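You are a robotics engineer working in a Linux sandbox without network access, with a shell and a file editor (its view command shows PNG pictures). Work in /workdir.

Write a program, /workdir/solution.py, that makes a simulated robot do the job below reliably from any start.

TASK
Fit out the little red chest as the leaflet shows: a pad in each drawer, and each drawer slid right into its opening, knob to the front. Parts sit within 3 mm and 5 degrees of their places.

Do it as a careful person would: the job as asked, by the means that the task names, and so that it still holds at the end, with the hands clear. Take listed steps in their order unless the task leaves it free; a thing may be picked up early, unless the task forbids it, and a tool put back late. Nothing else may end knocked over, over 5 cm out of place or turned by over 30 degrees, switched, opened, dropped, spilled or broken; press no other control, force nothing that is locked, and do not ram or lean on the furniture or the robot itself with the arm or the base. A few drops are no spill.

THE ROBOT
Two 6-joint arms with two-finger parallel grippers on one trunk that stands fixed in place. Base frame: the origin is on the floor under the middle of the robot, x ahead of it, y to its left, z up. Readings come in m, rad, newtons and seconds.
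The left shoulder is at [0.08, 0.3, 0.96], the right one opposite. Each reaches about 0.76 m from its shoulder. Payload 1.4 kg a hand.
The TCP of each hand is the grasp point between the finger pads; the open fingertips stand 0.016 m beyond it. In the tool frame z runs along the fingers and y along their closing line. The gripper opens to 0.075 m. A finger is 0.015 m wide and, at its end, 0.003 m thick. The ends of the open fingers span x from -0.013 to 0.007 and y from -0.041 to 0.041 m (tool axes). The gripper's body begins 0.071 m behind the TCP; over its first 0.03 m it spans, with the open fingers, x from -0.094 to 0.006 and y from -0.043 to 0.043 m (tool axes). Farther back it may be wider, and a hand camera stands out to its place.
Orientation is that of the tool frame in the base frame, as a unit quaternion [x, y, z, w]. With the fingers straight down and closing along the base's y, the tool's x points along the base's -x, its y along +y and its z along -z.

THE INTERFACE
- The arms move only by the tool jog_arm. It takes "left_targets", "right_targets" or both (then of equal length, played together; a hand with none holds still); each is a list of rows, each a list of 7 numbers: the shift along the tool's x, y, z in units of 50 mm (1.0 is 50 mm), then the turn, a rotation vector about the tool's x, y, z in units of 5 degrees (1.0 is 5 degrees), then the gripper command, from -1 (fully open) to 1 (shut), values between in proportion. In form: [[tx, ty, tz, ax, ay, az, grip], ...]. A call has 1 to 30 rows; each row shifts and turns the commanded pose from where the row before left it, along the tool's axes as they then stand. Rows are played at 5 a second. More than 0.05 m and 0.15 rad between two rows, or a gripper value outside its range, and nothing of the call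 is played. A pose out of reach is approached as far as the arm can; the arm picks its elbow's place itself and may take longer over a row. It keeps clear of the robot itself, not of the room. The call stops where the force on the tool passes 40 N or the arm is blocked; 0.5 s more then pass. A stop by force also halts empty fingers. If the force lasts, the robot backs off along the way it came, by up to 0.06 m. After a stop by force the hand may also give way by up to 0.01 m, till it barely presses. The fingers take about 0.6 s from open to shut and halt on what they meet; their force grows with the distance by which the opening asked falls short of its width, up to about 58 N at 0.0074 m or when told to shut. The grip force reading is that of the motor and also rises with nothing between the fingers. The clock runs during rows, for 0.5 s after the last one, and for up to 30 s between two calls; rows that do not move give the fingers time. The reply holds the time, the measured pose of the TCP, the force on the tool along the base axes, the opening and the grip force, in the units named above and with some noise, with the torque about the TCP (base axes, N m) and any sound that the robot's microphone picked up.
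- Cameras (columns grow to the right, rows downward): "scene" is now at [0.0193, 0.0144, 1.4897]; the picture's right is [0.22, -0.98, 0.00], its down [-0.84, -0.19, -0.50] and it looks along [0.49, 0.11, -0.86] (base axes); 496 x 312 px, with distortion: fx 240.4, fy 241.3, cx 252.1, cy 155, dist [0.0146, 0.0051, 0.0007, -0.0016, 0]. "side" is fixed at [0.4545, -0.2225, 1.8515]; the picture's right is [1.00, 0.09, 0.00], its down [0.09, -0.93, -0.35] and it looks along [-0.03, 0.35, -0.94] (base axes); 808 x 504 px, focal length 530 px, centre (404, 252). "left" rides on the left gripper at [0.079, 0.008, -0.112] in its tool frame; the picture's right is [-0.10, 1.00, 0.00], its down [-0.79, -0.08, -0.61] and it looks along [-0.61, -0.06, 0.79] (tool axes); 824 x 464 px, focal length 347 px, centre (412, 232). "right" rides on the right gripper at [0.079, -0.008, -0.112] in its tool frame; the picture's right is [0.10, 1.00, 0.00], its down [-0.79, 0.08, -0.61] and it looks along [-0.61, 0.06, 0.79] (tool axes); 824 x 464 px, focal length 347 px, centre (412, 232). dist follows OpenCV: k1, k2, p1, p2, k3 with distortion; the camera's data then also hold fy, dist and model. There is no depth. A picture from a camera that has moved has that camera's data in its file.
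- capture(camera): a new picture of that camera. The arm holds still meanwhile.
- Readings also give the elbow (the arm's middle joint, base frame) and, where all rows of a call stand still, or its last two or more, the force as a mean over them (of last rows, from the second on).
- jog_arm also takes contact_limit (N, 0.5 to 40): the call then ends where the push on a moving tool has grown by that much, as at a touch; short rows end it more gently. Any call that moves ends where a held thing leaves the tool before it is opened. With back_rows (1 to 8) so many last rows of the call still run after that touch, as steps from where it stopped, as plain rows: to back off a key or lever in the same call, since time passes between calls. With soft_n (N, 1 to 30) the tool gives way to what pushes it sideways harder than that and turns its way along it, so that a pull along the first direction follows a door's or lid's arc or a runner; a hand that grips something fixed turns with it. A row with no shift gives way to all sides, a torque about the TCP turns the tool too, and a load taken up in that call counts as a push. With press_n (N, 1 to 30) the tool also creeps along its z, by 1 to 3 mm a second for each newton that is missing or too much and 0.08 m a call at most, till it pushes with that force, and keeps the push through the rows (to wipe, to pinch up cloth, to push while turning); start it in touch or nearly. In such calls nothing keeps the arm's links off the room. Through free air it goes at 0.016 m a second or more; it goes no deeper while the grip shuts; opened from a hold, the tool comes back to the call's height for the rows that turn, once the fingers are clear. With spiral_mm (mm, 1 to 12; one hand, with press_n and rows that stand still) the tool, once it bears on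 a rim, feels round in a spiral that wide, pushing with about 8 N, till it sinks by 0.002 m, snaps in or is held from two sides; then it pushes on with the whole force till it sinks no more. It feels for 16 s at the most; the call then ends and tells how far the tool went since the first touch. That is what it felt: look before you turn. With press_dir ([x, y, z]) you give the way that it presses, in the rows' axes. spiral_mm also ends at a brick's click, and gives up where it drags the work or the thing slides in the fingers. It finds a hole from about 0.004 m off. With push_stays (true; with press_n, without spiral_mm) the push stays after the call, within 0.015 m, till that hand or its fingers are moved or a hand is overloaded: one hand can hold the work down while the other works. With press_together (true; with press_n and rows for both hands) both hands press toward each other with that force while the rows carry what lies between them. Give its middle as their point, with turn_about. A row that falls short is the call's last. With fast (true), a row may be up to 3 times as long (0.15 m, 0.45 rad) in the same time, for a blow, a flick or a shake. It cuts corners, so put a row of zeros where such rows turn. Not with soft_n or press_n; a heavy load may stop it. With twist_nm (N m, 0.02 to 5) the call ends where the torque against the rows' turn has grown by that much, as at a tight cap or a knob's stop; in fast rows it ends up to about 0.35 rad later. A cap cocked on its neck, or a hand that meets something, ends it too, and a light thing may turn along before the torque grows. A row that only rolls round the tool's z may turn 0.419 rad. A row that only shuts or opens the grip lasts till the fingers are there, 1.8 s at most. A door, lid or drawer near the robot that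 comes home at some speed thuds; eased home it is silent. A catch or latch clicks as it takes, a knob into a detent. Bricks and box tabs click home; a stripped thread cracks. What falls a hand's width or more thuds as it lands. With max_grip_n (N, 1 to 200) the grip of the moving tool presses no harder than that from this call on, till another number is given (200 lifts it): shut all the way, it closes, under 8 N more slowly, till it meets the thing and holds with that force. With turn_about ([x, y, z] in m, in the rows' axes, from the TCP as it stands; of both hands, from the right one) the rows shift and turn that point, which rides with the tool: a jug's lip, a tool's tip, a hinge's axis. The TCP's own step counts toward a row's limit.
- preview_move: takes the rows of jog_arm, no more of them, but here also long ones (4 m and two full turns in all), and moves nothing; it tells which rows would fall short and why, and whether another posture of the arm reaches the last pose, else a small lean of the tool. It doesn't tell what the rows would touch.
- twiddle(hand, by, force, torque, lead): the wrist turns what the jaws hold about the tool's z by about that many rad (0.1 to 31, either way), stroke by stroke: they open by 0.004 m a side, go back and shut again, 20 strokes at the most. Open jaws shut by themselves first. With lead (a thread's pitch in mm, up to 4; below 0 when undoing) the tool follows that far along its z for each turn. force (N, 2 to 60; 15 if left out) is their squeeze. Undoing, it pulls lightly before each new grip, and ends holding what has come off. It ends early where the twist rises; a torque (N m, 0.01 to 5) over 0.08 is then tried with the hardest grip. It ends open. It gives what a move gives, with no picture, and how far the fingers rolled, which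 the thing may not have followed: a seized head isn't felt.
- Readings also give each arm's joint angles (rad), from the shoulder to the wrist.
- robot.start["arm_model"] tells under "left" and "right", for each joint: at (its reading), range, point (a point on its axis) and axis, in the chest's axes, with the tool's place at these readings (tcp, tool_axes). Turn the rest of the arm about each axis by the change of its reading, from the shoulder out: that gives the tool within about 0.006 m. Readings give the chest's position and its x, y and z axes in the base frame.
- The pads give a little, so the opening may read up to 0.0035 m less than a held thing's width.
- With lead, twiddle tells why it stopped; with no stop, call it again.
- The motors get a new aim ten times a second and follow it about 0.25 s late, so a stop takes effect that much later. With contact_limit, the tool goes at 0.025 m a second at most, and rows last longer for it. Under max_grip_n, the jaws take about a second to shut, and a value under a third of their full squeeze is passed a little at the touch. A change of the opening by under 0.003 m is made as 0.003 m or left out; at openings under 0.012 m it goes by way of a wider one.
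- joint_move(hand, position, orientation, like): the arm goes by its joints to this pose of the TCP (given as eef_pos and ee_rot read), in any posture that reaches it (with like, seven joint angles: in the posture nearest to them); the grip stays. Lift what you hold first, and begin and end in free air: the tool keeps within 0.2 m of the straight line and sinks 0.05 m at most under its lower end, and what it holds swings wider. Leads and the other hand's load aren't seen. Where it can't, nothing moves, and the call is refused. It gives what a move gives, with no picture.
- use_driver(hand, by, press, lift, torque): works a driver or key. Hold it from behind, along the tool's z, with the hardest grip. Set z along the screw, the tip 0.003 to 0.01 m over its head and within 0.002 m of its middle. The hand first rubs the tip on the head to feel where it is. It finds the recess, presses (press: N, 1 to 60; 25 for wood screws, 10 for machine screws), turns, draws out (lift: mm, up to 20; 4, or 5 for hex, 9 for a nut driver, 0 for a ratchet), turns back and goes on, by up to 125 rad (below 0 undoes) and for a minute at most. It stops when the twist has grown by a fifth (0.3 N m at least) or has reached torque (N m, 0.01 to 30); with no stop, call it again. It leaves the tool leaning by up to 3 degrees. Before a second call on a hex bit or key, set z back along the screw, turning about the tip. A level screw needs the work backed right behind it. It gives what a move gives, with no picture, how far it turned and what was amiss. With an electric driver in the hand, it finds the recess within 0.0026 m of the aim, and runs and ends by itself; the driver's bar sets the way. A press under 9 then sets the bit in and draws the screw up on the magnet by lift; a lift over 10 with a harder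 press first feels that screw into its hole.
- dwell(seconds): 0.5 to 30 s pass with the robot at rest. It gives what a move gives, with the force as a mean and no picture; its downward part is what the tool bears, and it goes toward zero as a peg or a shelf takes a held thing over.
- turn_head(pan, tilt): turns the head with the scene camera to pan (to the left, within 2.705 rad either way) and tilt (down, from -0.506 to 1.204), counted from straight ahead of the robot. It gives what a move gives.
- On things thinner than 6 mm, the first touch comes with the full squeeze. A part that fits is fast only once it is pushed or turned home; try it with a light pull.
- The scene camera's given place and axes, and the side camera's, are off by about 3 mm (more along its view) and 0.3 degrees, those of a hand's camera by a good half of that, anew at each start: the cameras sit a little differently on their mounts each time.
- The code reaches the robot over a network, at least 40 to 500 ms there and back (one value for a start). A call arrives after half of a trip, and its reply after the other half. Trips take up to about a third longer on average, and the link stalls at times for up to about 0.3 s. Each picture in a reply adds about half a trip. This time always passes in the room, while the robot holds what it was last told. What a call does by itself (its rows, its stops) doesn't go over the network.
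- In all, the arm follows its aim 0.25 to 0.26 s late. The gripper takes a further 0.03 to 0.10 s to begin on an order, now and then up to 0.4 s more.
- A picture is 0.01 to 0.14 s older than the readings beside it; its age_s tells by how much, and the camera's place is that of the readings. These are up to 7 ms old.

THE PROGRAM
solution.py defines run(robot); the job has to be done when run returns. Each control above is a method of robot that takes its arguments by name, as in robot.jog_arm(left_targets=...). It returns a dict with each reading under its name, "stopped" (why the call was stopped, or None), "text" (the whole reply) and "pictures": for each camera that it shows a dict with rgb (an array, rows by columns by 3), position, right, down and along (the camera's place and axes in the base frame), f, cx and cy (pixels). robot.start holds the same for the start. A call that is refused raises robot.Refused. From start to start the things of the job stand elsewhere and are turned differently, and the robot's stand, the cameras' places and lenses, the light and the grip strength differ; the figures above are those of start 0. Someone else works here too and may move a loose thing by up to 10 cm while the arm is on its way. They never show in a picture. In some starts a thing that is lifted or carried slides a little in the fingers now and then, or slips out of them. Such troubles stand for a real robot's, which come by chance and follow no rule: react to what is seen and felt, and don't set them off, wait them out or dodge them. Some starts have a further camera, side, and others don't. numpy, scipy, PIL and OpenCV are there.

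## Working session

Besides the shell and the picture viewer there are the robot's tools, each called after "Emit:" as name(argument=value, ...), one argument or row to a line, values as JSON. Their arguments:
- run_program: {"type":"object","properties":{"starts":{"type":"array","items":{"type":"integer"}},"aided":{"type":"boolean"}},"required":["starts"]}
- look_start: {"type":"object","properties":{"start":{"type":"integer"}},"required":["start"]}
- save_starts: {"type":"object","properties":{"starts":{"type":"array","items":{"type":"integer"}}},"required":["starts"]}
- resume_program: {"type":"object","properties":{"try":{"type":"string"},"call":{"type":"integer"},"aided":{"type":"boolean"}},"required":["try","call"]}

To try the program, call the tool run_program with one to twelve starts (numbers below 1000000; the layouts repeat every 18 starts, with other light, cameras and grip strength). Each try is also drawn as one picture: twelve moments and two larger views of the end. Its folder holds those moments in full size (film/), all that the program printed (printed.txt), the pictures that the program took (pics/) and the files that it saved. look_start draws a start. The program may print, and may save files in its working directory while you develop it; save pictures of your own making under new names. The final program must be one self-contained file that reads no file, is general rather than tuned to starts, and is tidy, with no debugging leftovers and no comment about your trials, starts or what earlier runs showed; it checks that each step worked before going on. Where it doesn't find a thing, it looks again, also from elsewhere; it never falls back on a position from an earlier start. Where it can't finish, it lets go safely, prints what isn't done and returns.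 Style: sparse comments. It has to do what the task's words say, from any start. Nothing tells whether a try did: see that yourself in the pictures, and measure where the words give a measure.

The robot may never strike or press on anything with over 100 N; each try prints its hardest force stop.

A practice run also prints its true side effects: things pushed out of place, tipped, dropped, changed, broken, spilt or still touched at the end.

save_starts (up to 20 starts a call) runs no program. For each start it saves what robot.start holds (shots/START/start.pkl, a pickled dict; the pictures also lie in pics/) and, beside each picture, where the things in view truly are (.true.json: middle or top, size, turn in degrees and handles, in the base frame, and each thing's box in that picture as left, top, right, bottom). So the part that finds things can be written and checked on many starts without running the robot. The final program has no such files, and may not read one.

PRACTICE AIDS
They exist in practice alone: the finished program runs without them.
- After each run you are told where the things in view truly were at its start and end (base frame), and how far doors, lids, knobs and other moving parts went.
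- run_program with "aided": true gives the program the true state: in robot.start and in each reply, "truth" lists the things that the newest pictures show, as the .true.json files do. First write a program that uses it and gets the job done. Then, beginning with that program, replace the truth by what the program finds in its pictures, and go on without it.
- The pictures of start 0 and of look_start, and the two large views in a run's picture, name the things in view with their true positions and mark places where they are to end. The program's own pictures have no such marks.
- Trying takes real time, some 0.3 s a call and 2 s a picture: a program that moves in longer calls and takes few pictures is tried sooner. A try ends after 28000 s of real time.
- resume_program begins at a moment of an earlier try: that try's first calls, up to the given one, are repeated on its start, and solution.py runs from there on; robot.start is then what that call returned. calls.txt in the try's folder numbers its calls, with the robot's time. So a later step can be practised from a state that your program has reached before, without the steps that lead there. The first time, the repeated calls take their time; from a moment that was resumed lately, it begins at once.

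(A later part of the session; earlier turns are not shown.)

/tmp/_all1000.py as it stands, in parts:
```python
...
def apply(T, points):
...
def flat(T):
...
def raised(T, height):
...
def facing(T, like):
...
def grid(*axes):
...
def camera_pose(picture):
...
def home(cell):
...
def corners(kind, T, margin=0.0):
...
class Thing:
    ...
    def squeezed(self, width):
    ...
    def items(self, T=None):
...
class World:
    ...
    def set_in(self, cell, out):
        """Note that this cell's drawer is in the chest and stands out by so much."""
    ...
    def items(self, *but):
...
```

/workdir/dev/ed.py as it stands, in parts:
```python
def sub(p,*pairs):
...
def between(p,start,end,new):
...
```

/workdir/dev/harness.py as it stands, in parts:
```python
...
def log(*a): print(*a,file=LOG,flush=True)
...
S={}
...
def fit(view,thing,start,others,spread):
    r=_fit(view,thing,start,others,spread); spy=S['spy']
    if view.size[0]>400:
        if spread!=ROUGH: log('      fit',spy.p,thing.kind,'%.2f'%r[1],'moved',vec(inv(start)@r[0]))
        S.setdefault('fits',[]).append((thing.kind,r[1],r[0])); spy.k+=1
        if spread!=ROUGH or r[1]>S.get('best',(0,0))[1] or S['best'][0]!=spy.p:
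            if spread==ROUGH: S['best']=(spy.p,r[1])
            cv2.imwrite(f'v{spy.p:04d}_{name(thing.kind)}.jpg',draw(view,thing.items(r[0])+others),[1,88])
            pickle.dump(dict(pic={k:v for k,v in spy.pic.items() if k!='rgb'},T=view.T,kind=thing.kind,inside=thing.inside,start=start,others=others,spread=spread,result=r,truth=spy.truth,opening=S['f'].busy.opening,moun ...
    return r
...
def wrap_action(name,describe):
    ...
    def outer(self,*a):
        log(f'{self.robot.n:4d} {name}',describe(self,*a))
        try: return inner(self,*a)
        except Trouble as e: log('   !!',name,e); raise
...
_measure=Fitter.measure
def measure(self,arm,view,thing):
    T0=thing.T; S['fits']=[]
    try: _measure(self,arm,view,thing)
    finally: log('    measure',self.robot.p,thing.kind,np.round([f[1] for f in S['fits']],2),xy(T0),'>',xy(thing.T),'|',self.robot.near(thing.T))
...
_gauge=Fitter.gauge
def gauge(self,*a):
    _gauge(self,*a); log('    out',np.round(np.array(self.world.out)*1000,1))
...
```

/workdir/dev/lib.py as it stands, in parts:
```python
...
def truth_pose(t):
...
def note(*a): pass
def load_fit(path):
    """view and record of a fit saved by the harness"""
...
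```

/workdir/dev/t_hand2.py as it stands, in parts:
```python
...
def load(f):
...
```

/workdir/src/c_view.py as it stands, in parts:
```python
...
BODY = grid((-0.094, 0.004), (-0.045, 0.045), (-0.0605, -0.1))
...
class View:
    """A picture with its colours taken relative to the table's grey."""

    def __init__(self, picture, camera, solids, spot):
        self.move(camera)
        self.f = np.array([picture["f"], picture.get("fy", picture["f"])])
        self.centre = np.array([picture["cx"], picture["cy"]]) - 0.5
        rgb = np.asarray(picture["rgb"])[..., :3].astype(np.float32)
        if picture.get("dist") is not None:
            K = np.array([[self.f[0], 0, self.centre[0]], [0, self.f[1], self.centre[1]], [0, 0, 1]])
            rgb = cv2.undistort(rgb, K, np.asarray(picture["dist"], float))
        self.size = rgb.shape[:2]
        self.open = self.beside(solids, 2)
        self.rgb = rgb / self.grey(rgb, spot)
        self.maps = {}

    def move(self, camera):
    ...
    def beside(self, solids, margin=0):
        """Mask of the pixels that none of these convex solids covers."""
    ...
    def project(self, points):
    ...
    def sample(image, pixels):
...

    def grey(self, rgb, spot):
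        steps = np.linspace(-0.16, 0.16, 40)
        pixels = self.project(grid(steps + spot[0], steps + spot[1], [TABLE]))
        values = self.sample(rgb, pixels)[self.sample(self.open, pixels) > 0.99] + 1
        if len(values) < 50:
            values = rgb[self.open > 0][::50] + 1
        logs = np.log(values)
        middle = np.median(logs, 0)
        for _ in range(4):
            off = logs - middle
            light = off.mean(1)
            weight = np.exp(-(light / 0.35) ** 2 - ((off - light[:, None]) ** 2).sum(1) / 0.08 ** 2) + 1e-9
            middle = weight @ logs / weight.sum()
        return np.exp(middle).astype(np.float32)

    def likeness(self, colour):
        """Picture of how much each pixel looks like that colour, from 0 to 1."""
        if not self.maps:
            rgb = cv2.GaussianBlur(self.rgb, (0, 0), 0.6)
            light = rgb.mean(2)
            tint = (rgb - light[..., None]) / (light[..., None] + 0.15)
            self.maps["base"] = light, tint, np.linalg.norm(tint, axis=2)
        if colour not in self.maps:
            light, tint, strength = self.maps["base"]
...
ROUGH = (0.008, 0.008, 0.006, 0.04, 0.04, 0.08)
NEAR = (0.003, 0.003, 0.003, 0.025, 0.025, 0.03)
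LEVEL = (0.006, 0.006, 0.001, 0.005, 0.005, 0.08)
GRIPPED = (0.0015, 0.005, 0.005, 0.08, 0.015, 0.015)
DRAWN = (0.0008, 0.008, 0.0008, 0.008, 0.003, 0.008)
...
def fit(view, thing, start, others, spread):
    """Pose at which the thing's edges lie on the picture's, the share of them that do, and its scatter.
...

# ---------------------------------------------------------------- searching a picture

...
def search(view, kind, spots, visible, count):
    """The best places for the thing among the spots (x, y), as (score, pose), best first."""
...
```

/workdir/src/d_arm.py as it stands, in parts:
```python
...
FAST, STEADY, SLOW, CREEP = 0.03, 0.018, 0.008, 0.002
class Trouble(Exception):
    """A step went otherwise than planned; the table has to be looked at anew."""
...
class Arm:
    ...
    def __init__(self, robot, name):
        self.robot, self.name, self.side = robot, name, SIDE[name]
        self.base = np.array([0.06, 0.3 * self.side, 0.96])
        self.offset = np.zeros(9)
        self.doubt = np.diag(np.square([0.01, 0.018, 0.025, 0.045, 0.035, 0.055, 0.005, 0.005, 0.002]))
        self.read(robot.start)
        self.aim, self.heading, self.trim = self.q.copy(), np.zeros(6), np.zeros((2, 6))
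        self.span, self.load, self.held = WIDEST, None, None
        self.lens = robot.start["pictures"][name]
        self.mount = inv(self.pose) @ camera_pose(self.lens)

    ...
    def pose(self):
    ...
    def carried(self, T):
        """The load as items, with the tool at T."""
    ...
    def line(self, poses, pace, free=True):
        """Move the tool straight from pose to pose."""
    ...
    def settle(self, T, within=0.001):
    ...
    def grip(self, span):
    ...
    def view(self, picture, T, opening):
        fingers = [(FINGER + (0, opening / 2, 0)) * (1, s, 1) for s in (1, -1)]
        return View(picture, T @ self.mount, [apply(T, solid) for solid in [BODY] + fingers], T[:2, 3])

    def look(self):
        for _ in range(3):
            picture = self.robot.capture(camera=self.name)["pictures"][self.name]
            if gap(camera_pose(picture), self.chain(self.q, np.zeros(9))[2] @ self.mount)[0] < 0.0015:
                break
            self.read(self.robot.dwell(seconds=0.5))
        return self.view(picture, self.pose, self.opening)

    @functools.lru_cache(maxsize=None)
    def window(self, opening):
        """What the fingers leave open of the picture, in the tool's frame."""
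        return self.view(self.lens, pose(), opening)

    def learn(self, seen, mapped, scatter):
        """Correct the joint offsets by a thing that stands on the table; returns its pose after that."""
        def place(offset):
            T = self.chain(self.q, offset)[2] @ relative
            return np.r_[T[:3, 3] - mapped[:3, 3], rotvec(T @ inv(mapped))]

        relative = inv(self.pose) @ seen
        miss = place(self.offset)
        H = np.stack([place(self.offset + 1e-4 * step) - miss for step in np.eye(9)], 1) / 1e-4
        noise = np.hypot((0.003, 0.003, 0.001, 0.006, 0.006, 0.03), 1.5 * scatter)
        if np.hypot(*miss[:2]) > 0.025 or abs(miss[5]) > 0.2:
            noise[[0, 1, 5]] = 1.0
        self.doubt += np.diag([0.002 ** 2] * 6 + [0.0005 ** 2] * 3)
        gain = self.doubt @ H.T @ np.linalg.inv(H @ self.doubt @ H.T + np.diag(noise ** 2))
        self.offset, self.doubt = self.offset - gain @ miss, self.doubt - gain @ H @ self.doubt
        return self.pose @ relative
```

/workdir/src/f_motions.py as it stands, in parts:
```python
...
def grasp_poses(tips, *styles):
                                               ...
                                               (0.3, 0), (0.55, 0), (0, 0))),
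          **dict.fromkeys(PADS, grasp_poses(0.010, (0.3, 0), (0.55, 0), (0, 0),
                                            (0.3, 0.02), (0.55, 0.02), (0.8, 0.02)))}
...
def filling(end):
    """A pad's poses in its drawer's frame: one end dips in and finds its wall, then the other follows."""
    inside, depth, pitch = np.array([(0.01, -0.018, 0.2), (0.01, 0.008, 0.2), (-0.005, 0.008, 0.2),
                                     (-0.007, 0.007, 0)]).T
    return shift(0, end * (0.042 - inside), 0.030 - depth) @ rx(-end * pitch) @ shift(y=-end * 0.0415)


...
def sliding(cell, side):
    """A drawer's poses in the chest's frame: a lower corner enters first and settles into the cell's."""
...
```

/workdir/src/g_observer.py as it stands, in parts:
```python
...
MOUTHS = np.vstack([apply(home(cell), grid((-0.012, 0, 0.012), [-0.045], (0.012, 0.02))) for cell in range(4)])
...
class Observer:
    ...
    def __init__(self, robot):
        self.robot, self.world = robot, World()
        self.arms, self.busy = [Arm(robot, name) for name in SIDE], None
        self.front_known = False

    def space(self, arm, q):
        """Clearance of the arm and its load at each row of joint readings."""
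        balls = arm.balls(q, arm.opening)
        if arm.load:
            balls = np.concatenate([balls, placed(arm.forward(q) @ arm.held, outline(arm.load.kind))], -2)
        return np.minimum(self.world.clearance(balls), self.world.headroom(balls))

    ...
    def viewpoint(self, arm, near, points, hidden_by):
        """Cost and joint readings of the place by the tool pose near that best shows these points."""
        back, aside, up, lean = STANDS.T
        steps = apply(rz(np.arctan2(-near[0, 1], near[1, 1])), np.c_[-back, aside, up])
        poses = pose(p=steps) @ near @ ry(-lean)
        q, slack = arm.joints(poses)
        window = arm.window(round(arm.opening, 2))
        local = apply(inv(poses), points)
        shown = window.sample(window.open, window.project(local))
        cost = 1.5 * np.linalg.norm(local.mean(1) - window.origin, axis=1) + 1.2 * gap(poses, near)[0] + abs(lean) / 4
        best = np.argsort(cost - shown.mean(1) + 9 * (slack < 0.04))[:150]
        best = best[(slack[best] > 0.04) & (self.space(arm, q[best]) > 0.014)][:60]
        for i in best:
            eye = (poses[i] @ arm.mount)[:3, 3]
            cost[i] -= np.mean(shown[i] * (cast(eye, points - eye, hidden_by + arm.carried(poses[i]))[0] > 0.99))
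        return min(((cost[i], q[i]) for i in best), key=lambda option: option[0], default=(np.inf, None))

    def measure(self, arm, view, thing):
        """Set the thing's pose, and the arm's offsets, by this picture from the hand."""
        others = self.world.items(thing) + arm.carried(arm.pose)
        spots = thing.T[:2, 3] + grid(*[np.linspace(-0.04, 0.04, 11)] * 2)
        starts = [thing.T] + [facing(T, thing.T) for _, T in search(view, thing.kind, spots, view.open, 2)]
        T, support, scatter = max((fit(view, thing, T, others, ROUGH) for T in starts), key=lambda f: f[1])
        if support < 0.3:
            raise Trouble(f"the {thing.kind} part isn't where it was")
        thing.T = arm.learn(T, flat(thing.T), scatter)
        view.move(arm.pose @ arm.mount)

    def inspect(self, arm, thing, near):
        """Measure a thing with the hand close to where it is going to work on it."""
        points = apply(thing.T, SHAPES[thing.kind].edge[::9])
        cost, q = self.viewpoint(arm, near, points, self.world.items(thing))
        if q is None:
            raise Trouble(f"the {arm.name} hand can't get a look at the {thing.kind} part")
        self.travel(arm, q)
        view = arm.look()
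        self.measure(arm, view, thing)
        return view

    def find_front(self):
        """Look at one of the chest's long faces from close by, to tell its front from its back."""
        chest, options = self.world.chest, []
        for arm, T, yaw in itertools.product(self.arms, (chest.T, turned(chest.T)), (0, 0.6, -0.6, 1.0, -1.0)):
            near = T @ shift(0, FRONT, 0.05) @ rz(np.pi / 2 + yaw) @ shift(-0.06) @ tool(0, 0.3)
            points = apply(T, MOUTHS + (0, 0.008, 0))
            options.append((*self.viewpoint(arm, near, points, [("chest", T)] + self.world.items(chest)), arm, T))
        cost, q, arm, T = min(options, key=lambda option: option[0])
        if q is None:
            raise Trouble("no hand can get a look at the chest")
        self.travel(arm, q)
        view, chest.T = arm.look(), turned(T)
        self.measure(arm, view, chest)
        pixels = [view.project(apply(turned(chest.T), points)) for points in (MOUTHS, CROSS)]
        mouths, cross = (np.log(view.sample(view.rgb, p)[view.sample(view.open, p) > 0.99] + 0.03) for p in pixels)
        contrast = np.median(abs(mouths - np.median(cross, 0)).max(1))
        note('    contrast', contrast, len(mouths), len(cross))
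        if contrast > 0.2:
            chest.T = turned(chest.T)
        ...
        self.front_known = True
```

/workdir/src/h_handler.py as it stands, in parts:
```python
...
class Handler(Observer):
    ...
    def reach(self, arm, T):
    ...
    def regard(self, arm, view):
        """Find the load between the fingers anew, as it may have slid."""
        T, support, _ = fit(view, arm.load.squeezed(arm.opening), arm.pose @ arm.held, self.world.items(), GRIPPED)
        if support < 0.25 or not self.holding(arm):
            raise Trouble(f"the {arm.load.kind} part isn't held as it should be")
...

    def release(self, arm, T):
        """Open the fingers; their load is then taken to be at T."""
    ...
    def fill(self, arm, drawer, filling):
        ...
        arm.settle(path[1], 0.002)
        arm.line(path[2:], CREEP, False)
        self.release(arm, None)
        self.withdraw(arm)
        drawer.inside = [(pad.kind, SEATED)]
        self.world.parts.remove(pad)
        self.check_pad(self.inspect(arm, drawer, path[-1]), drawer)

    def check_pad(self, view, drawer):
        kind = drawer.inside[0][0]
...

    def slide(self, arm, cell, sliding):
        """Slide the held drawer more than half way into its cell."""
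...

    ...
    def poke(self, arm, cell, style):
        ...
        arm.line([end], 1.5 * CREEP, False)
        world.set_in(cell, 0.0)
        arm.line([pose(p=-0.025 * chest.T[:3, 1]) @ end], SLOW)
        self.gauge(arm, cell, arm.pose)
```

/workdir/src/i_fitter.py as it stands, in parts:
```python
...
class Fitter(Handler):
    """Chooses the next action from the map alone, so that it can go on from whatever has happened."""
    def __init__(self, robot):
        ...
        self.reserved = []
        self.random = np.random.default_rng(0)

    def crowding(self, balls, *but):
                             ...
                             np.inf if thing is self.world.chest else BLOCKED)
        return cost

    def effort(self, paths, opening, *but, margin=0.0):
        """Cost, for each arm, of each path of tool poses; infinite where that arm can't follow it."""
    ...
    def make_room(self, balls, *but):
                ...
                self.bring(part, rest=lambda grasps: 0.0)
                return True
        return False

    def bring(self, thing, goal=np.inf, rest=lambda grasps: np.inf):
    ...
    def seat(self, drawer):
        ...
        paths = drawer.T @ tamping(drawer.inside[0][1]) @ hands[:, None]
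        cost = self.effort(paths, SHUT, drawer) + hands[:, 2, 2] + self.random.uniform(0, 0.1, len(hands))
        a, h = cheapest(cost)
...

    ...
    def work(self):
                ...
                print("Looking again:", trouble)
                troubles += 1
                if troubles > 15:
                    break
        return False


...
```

View /workdir/dev/a.png

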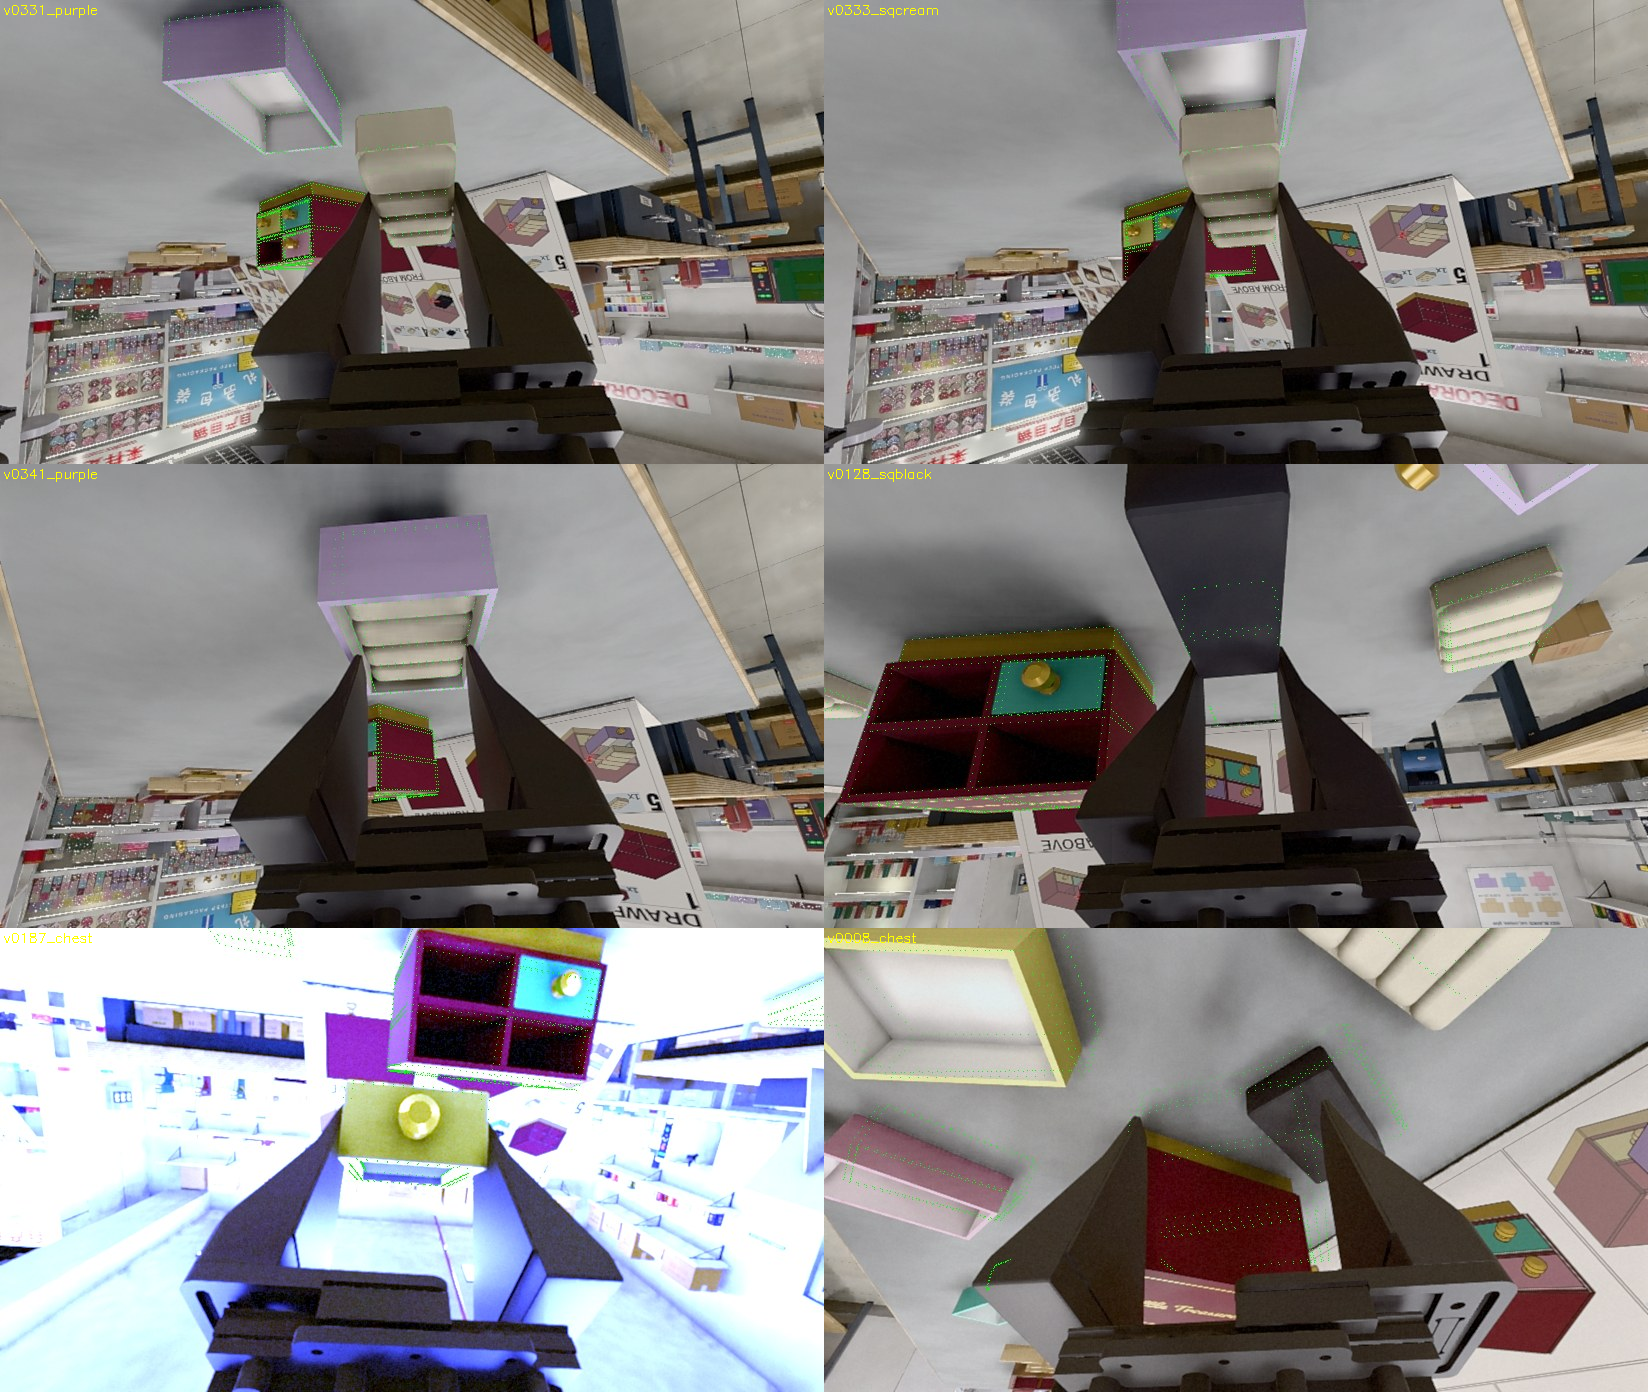

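```bash
cd /workdir/runs; grep -B3 -A1 '!!' 017_start16/log.txt | cut -c1-150; cd ../dev; cat > t_grey.py <<'E'
from lib import *
for folder in sys.argv[1:]:
  out={}
  for f in sorted(glob.glob(folder+'/f*.pkl'))[::3]:
    view,d=load_fit(f); n=int(os.path.basename(f)[1:5]); import json
    j=min(glob.glob(f'{folder}/pics/*_{d["arm"]}.json'),key=lambda j:(abs(np.array(json.load(open(j))['position'])-d['pic']['position']).sum().round(4)))
    rgb=cv2.imread(j[:-4]+'png')[...,::-1].astype(np.float32); g=view.grey(rgb,d['tool'][:2,3])
    out.setdefault(d['arm'],[]).append('%d:%.0f,%.2f,%.2f'%(n,g[1],g[0]/g[1],g[2]/g[1]))
  for k,v in out.items(): print(k,' '.join(v))
E
python t_grey.py ../runs/017_start13 ../runs/017_start16
```

```text
      fit 164 yellow 0.44 moved -0.3 -4.1 0.7 / -0.1 0.0 0.0
    out [ 0.2 42.1]
    measure 171 chest [0.26 0.01 0.  ] (547,0,-80) > (547,0,-80) | chest(544,-1,-79 z45) drawer(536,28,-79 z35) brooch(547,-32,100 z34) drawer(548,-32
   !! poke the chest part isn't where it was
 176 pick right cream (534,-143,91) g7
--
 369 slide right cell 3 side 0 (548,1,-80)
    measure 371 chest [0.43] (548,1,-80) > (552,-2,-80) | chest(545,-1,-80 z45) drawer(538,28,-80 z35) brooch(548,-31,99 z34) drawer(548,-32,-80 z35) 
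      fit 371 purple 0.16 moved -0.5 -0.4 -9.7 / 0.4 -0.1 -0.1
   !! slide the purple part isn't held as it should be
 372 set_down 
--
 397 slide right cell 3 side 0 (552,-2,-80)
    measure 400 chest [0.43] (552,-2,-80) > (551,-0,-80) | chest(545,-1,-80 z45) drawer(538,28,-80 z35) brooch(548,-31,99 z34) drawer(548,-32,-80 z35)
      fit 400 purple 0.01 moved -0.0 0.1 0.1 / -0.1 0.0 -0.0
   !! slide the purple part isn't held as it should be
 401 set_down 
--
 425 slide right cell 3 side 0 (551,-0,-80)
    measure 428 chest [0.37] (551,-0,-80) > (552,0,-80) | chest(545,-1,-80 z45) drawer(538,28,-80 z35) brooch(548,-31,99 z34) drawer(548,-32,-80 z35) 
      fit 428 purple 0.03 moved -0.8 -0.1 6.1 / 1.5 0.0 0.0
   !! slide the purple part isn't held as it should be
 429 set_down 
--
      fit 454 purple 0.76 moved -0.8 2.0 -1.5 / 0.1 -0.1 0.4
 454 slide right cell 3 side 0 (552,0,-80)
    measure 457 chest [0.28 0.02] (552,0,-80) > (552,0,-80) | chest(545,-1,-80 z45) drawer(538,28,-80 z35) brooch(548,-31,99 z34) drawer(548,-32,-80 z
   !! slide the chest part isn't where it was
 458 set_down 
right 9:119,1.00,1.01 27:132,1.00,1.00 38:132,1.00,1.00 82:128,1.00,1.01 85:135,1.00,1.01 94:132,1.00,1.01 174:129,1.02,0.96 193:135,1.00,1.01 261:122,1.00,1.00 265:127,1.00,1.01
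left 57:140,0.98,1.02 106:138,0.97,1.03 120:150,0.97,1.03 145:140,0.97,1.04 156:149,0.98,1.03 215:126,0.98,1.03 218:135,0.97,1.04 226:126,0.97,1.04 237:140,0.98,1.03 245:143,0.98,1.03 286:125,0.97,1.03 291:139,0.97,1.04 293:130,0.97,1.04 306:155,0.97,1.03 306:155,0.97,1.03 315:158,0.97,1.03 329:136,0.98,1.02 333:143,0.98,1.03
left 8:131,0.99,0.99 72:131,0.99,0.99 89:126,0.99,0.99 100:109,0.99,0.98 117:126,0.99,0.99 276:151,0.99,0.99 276:151,0.99,0.99 284:78,1.58,1.12 300:138,0.99,0.98 325:133,0.98,0.99 330:127,0.99,0.99 349:141,0.99,0.99
right 23:168,1.01,0.96 31:161,1.01,0.96 49:165,1.02,0.96 53:147,1.02,0.96 61:148,1.02,0.96 138:151,1.02,0.96 146:169,1.02,0.96 152:138,1.02,0.96 154:140,1.02,0.96 164:162,1.02,0.96 187:145,1.02,0.96 209:155,1.02,0.96 213:143,1.02,0.96 232:137,1.02,0.96 253:151,1.02,0.96 259:148,1.02,0.96 263:141,1.02,0.96 369:162,1.02,0.95 377:135,1.02,0.96 400:69,1.22,0.69 419:149,1.02,0.97 428:55,1.11,0.84 454:140,1.02,0.97 476:144,1.02,0.97 485:172,1.02,0.96 490:144,1.02,0.96 492:150,1.02,0.96 504:155,1.02,0.97 514:166,1.02,0.96 514:166,1.02,0.97
```

```bash
cd /workdir/dev; cat > t_grey2.py <<'E'
from lib import *
for n in range(18):
  out={}
  for f in sorted(glob.glob(f'../runs/00[67]_start{n}/shot*.pkl')):
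    d=pickle.load(open(f,'rb'))
    if not isinstance(d,dict) or 'pic' not in d: continue
    p=d['pic']; C=camera_pose(p); rgb=p['rgb'].astype(np.float32)
    head=rgb.shape[0]<400
    v=View(p,C,[BEAM] if head else [],(0.45,0) if head else (C@(0,0,0.2,1))[:2]); g=v.grey(rgb,(0.45,0) if head else (C@(0,0,0.2,1))[:2])
    out.setdefault('head' if head else round(p['f'],1),[]).append((g[1],g[0]/g[1],g[2]/g[1]))
  print(n,' '.join('%s:%.0f,%.2f,%.2f'%(k,*np.median(v,0)) for k,v in out.items()))
E
python t_grey2.py
```

```text
0 head:147,1.00,1.01 346.7:115,1.04,1.00
1 head:155,0.99,1.01 346.7:133,0.94,1.05
2 head:165,1.04,1.00 346.7:163,1.05,0.98
3 head:121,1.02,0.99 346.7:129,1.03,0.97
4 head:117,1.08,0.95 346.7:129,1.03,0.96
5 head:153,1.00,1.00 346.7:153,0.99,1.01
6 head:118,0.97,1.03 346.7:127,1.03,1.01
7 head:140,1.01,0.98 346.7:179,0.98,1.00
8 head:150,1.02,0.99 346.7:160,0.99,1.00
9 head:109,1.00,1.02 346.7:114,1.01,0.98
10 head:161,1.00,1.00 346.7:160,0.96,1.02
11 head:163,1.04,0.94 346.7:164,1.05,0.93
12 head:127,1.00,1.03 346.7:112,1.00,1.01
13 head:126,1.00,1.02 346.7:127,0.99,1.01
14 head:129,1.05,0.95 346.7:150,1.04,0.95
15 head:119,1.04,0.96 346.7:129,0.99,0.99
16 head:148,0.91,1.03 346.7:142,1.00,0.97
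17 head:144,1.02,1.00 346.7:151,1.04,1.00
```

```bash
cd /workdir; python - <<'E'
import sys; sys.path.insert(0,'dev')
from ed import *
sub('src/c_view.py',("def __init__(self, picture, camera, solids, spot):","def __init__(self, picture, camera, solids, spot, grey=np.full(3, 140.0)):"),
("        self.rgb = rgb / self.grey(rgb, spot)\n","        self.grey = self.table_grey(rgb, spot, np.log(grey * np.sqrt(140 / grey.mean())))\n        self.rgb = rgb / self.grey\n"))
between('src/c_view.py','    def grey(self','    def likeness','''    def table_grey(self, rgb, spot, usual):
        steps = np.linspace(-0.16, 0.16, 40)
        pixels = self.project(grid(steps + spot[0], steps + spot[1], [TABLE]))
        logs = np.log(self.sample(rgb, pixels)[self.sample(self.open, pixels) > 0.99] + 1)
        middle = usual
        for width in (0.13, 0.1, 0.08, 0.08):
            off = logs - middle
            light = off.sum(1) / 3
            weight = np.exp(-(light / 0.35) ** 2 - ((off - light[:, None]) ** 2).sum(1) / width ** 2)
            middle = (weight @ logs + 15 * usual) / (weight.sum() + 15)
        return np.exp(middle).astype(np.float32)

''')
sub('src/c_view.py',("GRIPPED = (0.0015, 0.005, 0.005, 0.08, 0.015, 0.015)","GRIPPED = (0.0008, 0.001, 0.001, 0.02, 0.008, 0.008)\nSLIPPED = (0.0015, 0.006, 0.006, 0.12, 0.015, 0.015)"),
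('''# ---------------------------------------------------------------- searching''','''def refit(view, thing, start, others, narrow, wide):
    """A fit close to the start, unless one farther off is clearly better."""
    close, far = (fit(view, thing, start, others, spread) for spread in (narrow, wide))
    return far if far[1] > close[1] + 0.05 else close


# ---------------------------------------------------------------- searching'''))
sub('src/d_arm.py',('''        self.lens = robot.start["pictures"][name]''','''        self.lens, self.grey = robot.start["pictures"][name], np.full(3, 140.0)'''),
('''[BODY] + fingers], T[:2, 3])''','''[BODY] + fingers], T[:2, 3], self.grey)'''),
('''        return self.view(picture, self.pose, self.opening)
''','''        view = self.view(picture, self.pose, self.opening)
        self.grey = view.grey
        return view
'''),
('''        """What the fingers leave open of the picture, in the tool's frame."""
        return self.view(self.lens, pose(), opening)
''','''        """A view in the tool's frame, and how far each pixel is clear of the fingers and the border."""
        view = self.view(self.lens, pose(), opening)
        inner = cv2.distanceTransform(np.pad(view.open, 1).astype(np.uint8), cv2.DIST_L2, 3)[1:-1, 1:-1]
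        return view, np.minimum(inner / 45, 1)
'''),
('''        if np.hypot(*miss[:2]) > 0.025 or abs(miss[5]) > 0.2:
            noise[[0, 1, 5]] = 1.0
        self.doubt += np.diag([0.002 ** 2] * 6 + [0.0005 ** 2] * 3)
''','''        self.doubt += np.diag([0.002 ** 2] * 6 + [0.0005 ** 2] * 3)
        if miss @ np.linalg.solve(H @ self.doubt @ H.T + np.diag(noise ** 2), miss) > 6 ** 2:
            noise[[0, 1, 5]] = 1.0
'''))
sub('src/g_observer.py',('''        window = arm.window(round(arm.opening, 2))''','''        window, clear = arm.window(round(arm.opening, 2))'''),
("shown = window.sample(window.open, window.project(local))","shown = window.sample(clear, window.project(local))"),
("        best = np.argsort(cost - shown.mean(1) + 9","        cost += self.whim(cost.shape)\n        best = np.argsort(cost - shown.mean(1) + 9"),
('''        self.front_known = False

''','''        self.front_known = False
        self.random, self.setbacks = np.random.default_rng(0), 0

    def whim(self, shape):
        """Small random costs, so that what has failed isn't tried the same way again."""
        return self.random.uniform(0, 0.12 * min(self.setbacks, 4), shape)

'''))
between('src/g_observer.py','    def measure(','    def inspect(','''    def measure(self, arm, view, thing):
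        """Set the thing's pose, and the arm's offsets, by this picture from the hand."""
        others = self.world.items(thing) + arm.carried(arm.pose)
        twins = [corners(*item) for item in others if item[0] == thing.kind]
        spots = thing.T[:2, 3] + grid(*[np.linspace(-0.11, 0.11, 23)] * 2)
        found = search(view, thing.kind, spots, view.open * view.beside(twins), 2)
        starts = [thing.T] + [facing(T, thing.T) for _, T in found]
        T, support, scatter = max((fit(view, thing, T, others, ROUGH) for T in starts), key=lambda f: f[1])
        if support < 0.3:
            raise Trouble(f"the {thing.kind} part isn't where it was")
        mapped, thing.T = thing.T, arm.learn(T, flat(thing.T), scatter)
        view.move(arm.pose @ arm.mount)
        if np.any(np.array(gap(mapped, thing.T)) > (0.02, 0.25)):
            raise Trouble(f"the {thing.kind} part has moved")

''')
sub('src/g_observer.py',('''            points = apply(T, MOUTHS + (0, 0.008, 0))
''','''            points = apply(T, np.vstack([MOUTHS + (0, 0.008, 0), SHAPES["chest"].edge[::40]]))
'''))
sub('src/f_motions.py',("grasp_poses(0.010, (0.3, 0)","grasp_poses(0.0125, (0.3, 0)"),("(-0.007, 0.007, 0)]","(-0.007, 0.006, 0)]"))
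sub('src/h_handler.py',('''        T, support, _ = fit(view, arm.load.squeezed(arm.opening), arm.pose @ arm.held, self.world.items(), GRIPPED)
''','''        load = arm.load.squeezed(arm.opening)
        T, support, _ = refit(view, load, arm.pose @ arm.held, self.world.items(), GRIPPED, SLIPPED)
'''),
('''        arm.line(path[2:], CREEP, False)
        self.release(arm, None)
''','''        arm.line(path[2:], CREEP, False)
        self.release(arm, None)
        for _ in range(4):
            if arm.opening < 0.056:
                arm.grip(0.04)
                arm.line([raised(arm.pose, 0.005)], CREEP, False)
                arm.grip(0.062)
'''))
between('src/h_handler.py','    def slide(','    def gauge(','''    def sight(self, arm):
        """Measure the chest and the load in one picture; returns the load's pose in the chest's frame."""
        view, chest = arm.look(), self.world.chest
        T, support, _ = refit(view, chest, chest.T, arm.carried(arm.pose), NEAR, ROUGH)
        if support < 0.3:
            raise Trouble("the chest isn't where it was")
        chest.T = T
        self.regard(arm, view)
        return inv(T) @ arm.pose @ arm.held

    def slide(self, arm, cell, sliding):
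        """Slide the held drawer more than half way into its cell."""
        world, chest = self.world, self.world.chest
        self.regard(arm, self.inspect(arm, chest, chest.T @ sliding[0] @ inv(arm.held)))
        self.reach(arm, chest.T @ sliding[0] @ inv(arm.held))
        try:
            self.sight(arm)
            for stage in (sliding[1:2], sliding[2:6], sliding[6:]):
                path = chest.T @ stage @ inv(arm.held)
                arm.line(path, CREEP, False)
                if len(path) == 1:
                    arm.settle(path[0])
                place = self.sight(arm)
                miss = (place - stage[-1]) @ (0, 0.045, 0, 1)
                note('    miss', np.round(miss[:3] * 1000, 1))
                if np.linalg.norm(miss) > 0.008:
                    raise Trouble(f"the {arm.load.kind} drawer missed its opening")
        except Trouble:
            depth = (inv(sliding[0]) @ inv(chest.T) @ arm.pose @ arm.held)[1, 3]
            arm.line([pose(p=-depth * chest.T[:3, 1]) @ arm.pose], 2 * CREEP, False)
            raise
        self.release(arm, None)
        world.set_in(cell, home(cell)[1, 3] - place[1, 3])
        arm.line([raised(arm.pose, 0.012), pose(p=0.03 * UP - 0.02 * chest.T[:3, 1]) @ arm.pose], SLOW)

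''')
sub('src/h_handler.py',("        world.set_in(cell, 0.0)\n","        world.set_in(cell, min(world.out[cell] / 2, 0.002))\n"))
sub('src/i_fitter.py',("        self.random = np.random.default_rng(0)\n",""),("        return cost\n\n    def grasping","        return cost + self.whim(cost.shape)\n\n    def grasping"),
("                    return True\n            except","                    return True\n                self.setbacks = max(self.setbacks - 1, 0)\n            except"),
("                troubles += 1\n","                troubles += 1\n                self.setbacks += 1\n"),(" + self.random.uniform(0, 0.1, len(hands))",""))
sub('dev/harness.py',('''_gauge=''','''_regard=Fitter.regard
def regard(self,arm,view):
    _regard(self,arm,view); t=S.get('target'); tr=self.robot.truth
    if t is not None and t.T is not None and tr:
        L=arm.pose@arm.held; names={'chest':'drawer chest case','black':'brooch pad','cream':'ring pad'}
        def true(kind,T):
            c=[x for x in tr if x['name']==names.get(kind,'card drawer')]
            return min(c,key=lambda x:np.linalg.norm(np.array(x['centre'])-T[:3,3])) if c else None
        a,b=true(t.kind,t.T),true(arm.load.kind,L)
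        if a and b:
            c=(0,0,0.011) if arm.load.kind in PADS else (0,-0.0075,0.015)
            e=apply(inv(t.T)@L,c)[0]-apply(inv(facing(truth_pose(a),t.T)),b['centre'])[0]
            log('      in-hand error',np.round(e*1000,1),'tilt est %.0f true %.0f'%(np.degrees(np.arccos((inv(t.T)@L)[2,2])),b['tilt']))
Fitter.regard=regard
_gauge='''),("        try: return inner(self,*a)","        S['target']=a[1] if name=='fill' else self.world.chest if name=='slide' else None\n        try: return inner(self,*a)"),
("        if spread!=ROUGH: log(","        if spread!=ROUGH or len(others)<3: log("),("spy.k+=1\n        if spread!=ROUGH or","spy.k+=1\n        if spread not in (ROUGH,GRIPPED) or"))
E
cd dev; python t_plan.py 13; cat > brief.sh <<'E'
# brief.sh folder : the log without the routine lines
grep -vE "^      fit|^    survey 6 |^    measure|in-hand|^    miss|^    lodging|^    out" /workdir/runs/$1/log.txt | cut -c1-${2:-140}
E
```

```text
13 OK 2s 10 r:fill l:yellow>(61,26,-87) r:slide l:fill l:slide r:fill l:slide l:fill l:purple>(45,26,-179) l:slide
```

Emit:
run_program(
  starts=[14,7,4],
  aided=true,
)

```text
start 14: the program ran to its end; ended at 781 s after 333 calls; force stops 0; side effects: none; picture: runs/018_start14/film.png
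truly, at the start (base frame, m): drawer chest case middle [0.515, -0.066, 0.785], turned -1.0 degrees; card drawer middle [0.389, -0.372, 0.755], turned -30.0 degrees; brooch pad middle [0.549, 0.04, 0.751], turned -115.0 degrees; card drawer middle [0.358, 0.024, 0.755], turned -66.0 degrees; brooch pad middle [0.446, -0.244, 0.751], turned -86.0 degrees; card drawer middle [0.332, -0.124, 0.755], turned -110.0 degrees; ring pad middle [0.515, 0.14, 0.751], turned -93.0 degrees; card drawer middle [0.368, 0.17, 0.755], turned -43.0 degrees; ring pad middle [0.568, -0.173, 0.751], turned -80.0 degrees
truly, at the end (base frame, m): drawer chest case middle [0.463, -0.073, 0.785], turned -8.0 degrees; card drawer middle [0.431, -0.078, 0.775], turned -8.0 degrees; brooch pad middle [0.56, 0.058, 0.751], turned -131.0 degrees; card drawer middle [0.358, 0.024, 0.755], turned -66.0 degrees; brooch pad middle [0.432, -0.07, 0.774], turned 173.0 degrees; card drawer middle [0.372, -0.355, 0.755], turned -150.0 degrees; ring pad middle [0.512, 0.145, 0.751], turned -90.0 degrees; card drawer middle [0.368, 0.17, 0.755], turned -43.0 degrees; ring pad middle [0.568, -0.173, 0.751], turned -80.0 degrees; leaflet middle [0.761, -0.026, 0.873], turned -92.0 degrees; movement cover middle [0.485, -0.55, 0.756], turned 0.0 degrees; parts rest middle [0.51, -0.55, 0.747], turned 0.0 degrees; long divider middle [0.505, -0.64, 0.761], turned 0.0 degrees
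Looking again: the chest part has moved
Looking again: the chest part has moved
Looking again: the black part isn't held as it should be
Looking again: the teal part isn't held as it should be
Looking again: the teal part isn't held as it should be
Looking again: the black part isn't where it was
Looking again: the black part isn't where it was
Looking again: the black part isn't where it was
Looking again: the black part isn't where it was
Looking again: the black part isn't where it was
Looking again: the black part has moved
Looking again: the black part isn't where it was
Looking again: the black part has moved
Looking again: the black part isn't where it was
Looking again: the black part has moved
Looking again: the black part has moved
Not done

start 7: the program ran to its end; ended at 337 s after 141 calls; force stops 0; side effects: none; picture: runs/018_start7/film.png
truly, at the start (base frame, m): drawer chest case middle [0.507, -0.064, 0.785], turned 93.0 degrees; card drawer middle [0.372, -0.304, 0.755], turned -91.0 degrees; brooch pad middle [0.55, 0.188, 0.751], turned -90.0 degrees; card drawer middle [0.335, 0.074, 0.755], turned -62.0 degrees; brooch pad middle [0.685, -0.311, 0.751], turned -78.0 degrees; card drawer middle [0.354, -0.179, 0.755], turned -133.0 degrees; ring pad middle [0.617, 0.277, 0.751], turned -87.0 degrees; card drawer middle [0.337, 0.25, 0.755], turned -89.0 degrees; ring pad middle [0.516, -0.199, 0.751], turned 69.0 degrees
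truly, at the end (base frame, m): drawer chest case middle [0.611, 0.1, 0.785], turned 19.0 degrees; card drawer middle [0.379, -0.304, 0.755], turned -91.0 degrees; brooch pad middle [0.55, 0.188, 0.751], turned -90.0 degrees; card drawer middle [0.335, 0.074, 0.755], turned -62.0 degrees; brooch pad middle [0.386, -0.305, 0.754], turned -91.0 degrees; card drawer middle [0.354, -0.179, 0.755], turned -133.0 degrees; ring pad middle [0.617, 0.277, 0.751], turned -87.0 degrees; card drawer middle [0.337, 0.25, 0.755], turned -89.0 degrees; ring pad middle [0.537, -0.285, 0.751], turned 71.0 degrees; movement cover middle [0.485, -0.5, 0.756], turned 0.0 degrees; long divider middle [0.505, -0.59, 0.761], turned 0.0 degrees; parts rest middle [0.51, -0.5, 0.747], turned 0.0 degrees; short divider middle [0.505, -0.635, 0.761], turned 0.0 degrees
Looking again: no way to push the chest round
Looking again: no way to push the chest round
Looking again: no way to push the chest round
Looking again: no way to push the chest round
Looking again: no way to push the chest round
Looking again: no way to push the chest round
Looking again: no way to push the chest round
Looking again: no way to push the chest round
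Looking again: no way to push the chest round
Looking again: no way to push the chest round
Looking again: no way to push the chest round
Looking again: no way to push the chest round
Looking again: no way to push the chest round
Looking again: no way to push the chest round
Looking again: no way to push the chest round
Looking again: no way to push the chest round
Not done

start 4: the program ran to its end; ended at 226 s after 119 calls; force stops 0; side effects: none; picture: runs/018_start4/film.png
truly, at the start (base frame, m): drawer chest case middle [0.456, 0.033, 0.785], turned 66.0 degrees; card drawer middle [0.207, -0.177, 0.755], turned 36.0 degrees; brooch pad middle [0.648, 0.056, 0.751], turned -155.0 degrees; card drawer middle [0.515, 0.17, 0.755], turned -143.0 degrees; brooch pad middle [0.373, -0.305, 0.751], turned -137.0 degrees; card drawer middle [0.315, -0.083, 0.755], turned -141.0 degrees; ring pad middle [0.725, 0.182, 0.751], turned -115.0 degrees; card drawer middle [0.606, 0.237, 0.755], turned 35.0 degrees; ring pad middle [0.395, -0.182, 0.751], turned -111.0 degrees; movement cover middle [0.166, -0.378, 0.756], turned -45.0 degrees; parts rest middle [0.184, -0.396, 0.747], turned -45.0 degrees; wing knob middle [0.216, -0.428, 0.759], turned -135.0 degrees; long divider middle [0.117, -0.456, 0.761], turned -45.0 degrees; leaflet middle [0.708, -0.247, 0.873], turned -129.0 degrees
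truly, at the end (base frame, m): drawer chest case middle [0.497, -0.056, 0.785], turned 67.0 degrees; card drawer middle [0.207, -0.177, 0.755], turned 36.0 degrees; brooch pad middle [0.648, 0.056, 0.751], turned -155.0 degrees; card drawer middle [0.515, 0.17, 0.755], turned -143.0 degrees; brooch pad middle [0.373, -0.305, 0.751], turned -137.0 degrees; card drawer middle [0.315, -0.083, 0.755], turned -141.0 degrees; ring pad middle [0.725, 0.182, 0.751], turned -115.0 degrees; card drawer middle [0.606, 0.237, 0.755], turned 35.0 degrees; ring pad middle [0.395, -0.182, 0.751], turned -111.0 degrees; wing knob middle [0.216, -0.428, 0.759], turned -135.0 degrees; parts rest middle [0.184, -0.396, 0.747], turned -45.0 degrees; movement cover middle [0.166, -0.378, 0.756], turned -45.0 degrees; long divider middle [0.117, -0.456, 0.761], turned -45.0 degrees; leaflet middle [0.708, -0.247, 0.873], turned -129.0 degrees; short divider middle [0.085, -0.488, 0.761], turned -45.0 degrees; divider rack middle [0.085, -0.488, 0.748], turned -135.0 degrees
Looking again: the chest part has moved
Looking again: the black part isn't where it was
Looking again: the black part isn't where it was
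Looking again: the black part isn't where it was
Looking again: the black part isn't where it was
Looking again: the black part isn't where it was
Looking again: the black part isn't where it was
Looking again: the black part isn't where it was
Looking again: the black part isn't where it was
Looking again: the black part isn't where it was
Looking again: the black part isn't where it was
Looking again: the black part isn't where it was
Looking again: the black part isn't where it was
Looking again: the black part isn't where it was
Looking again: the black part isn't where it was
Looking again: the black part isn't where it was
Not done
```

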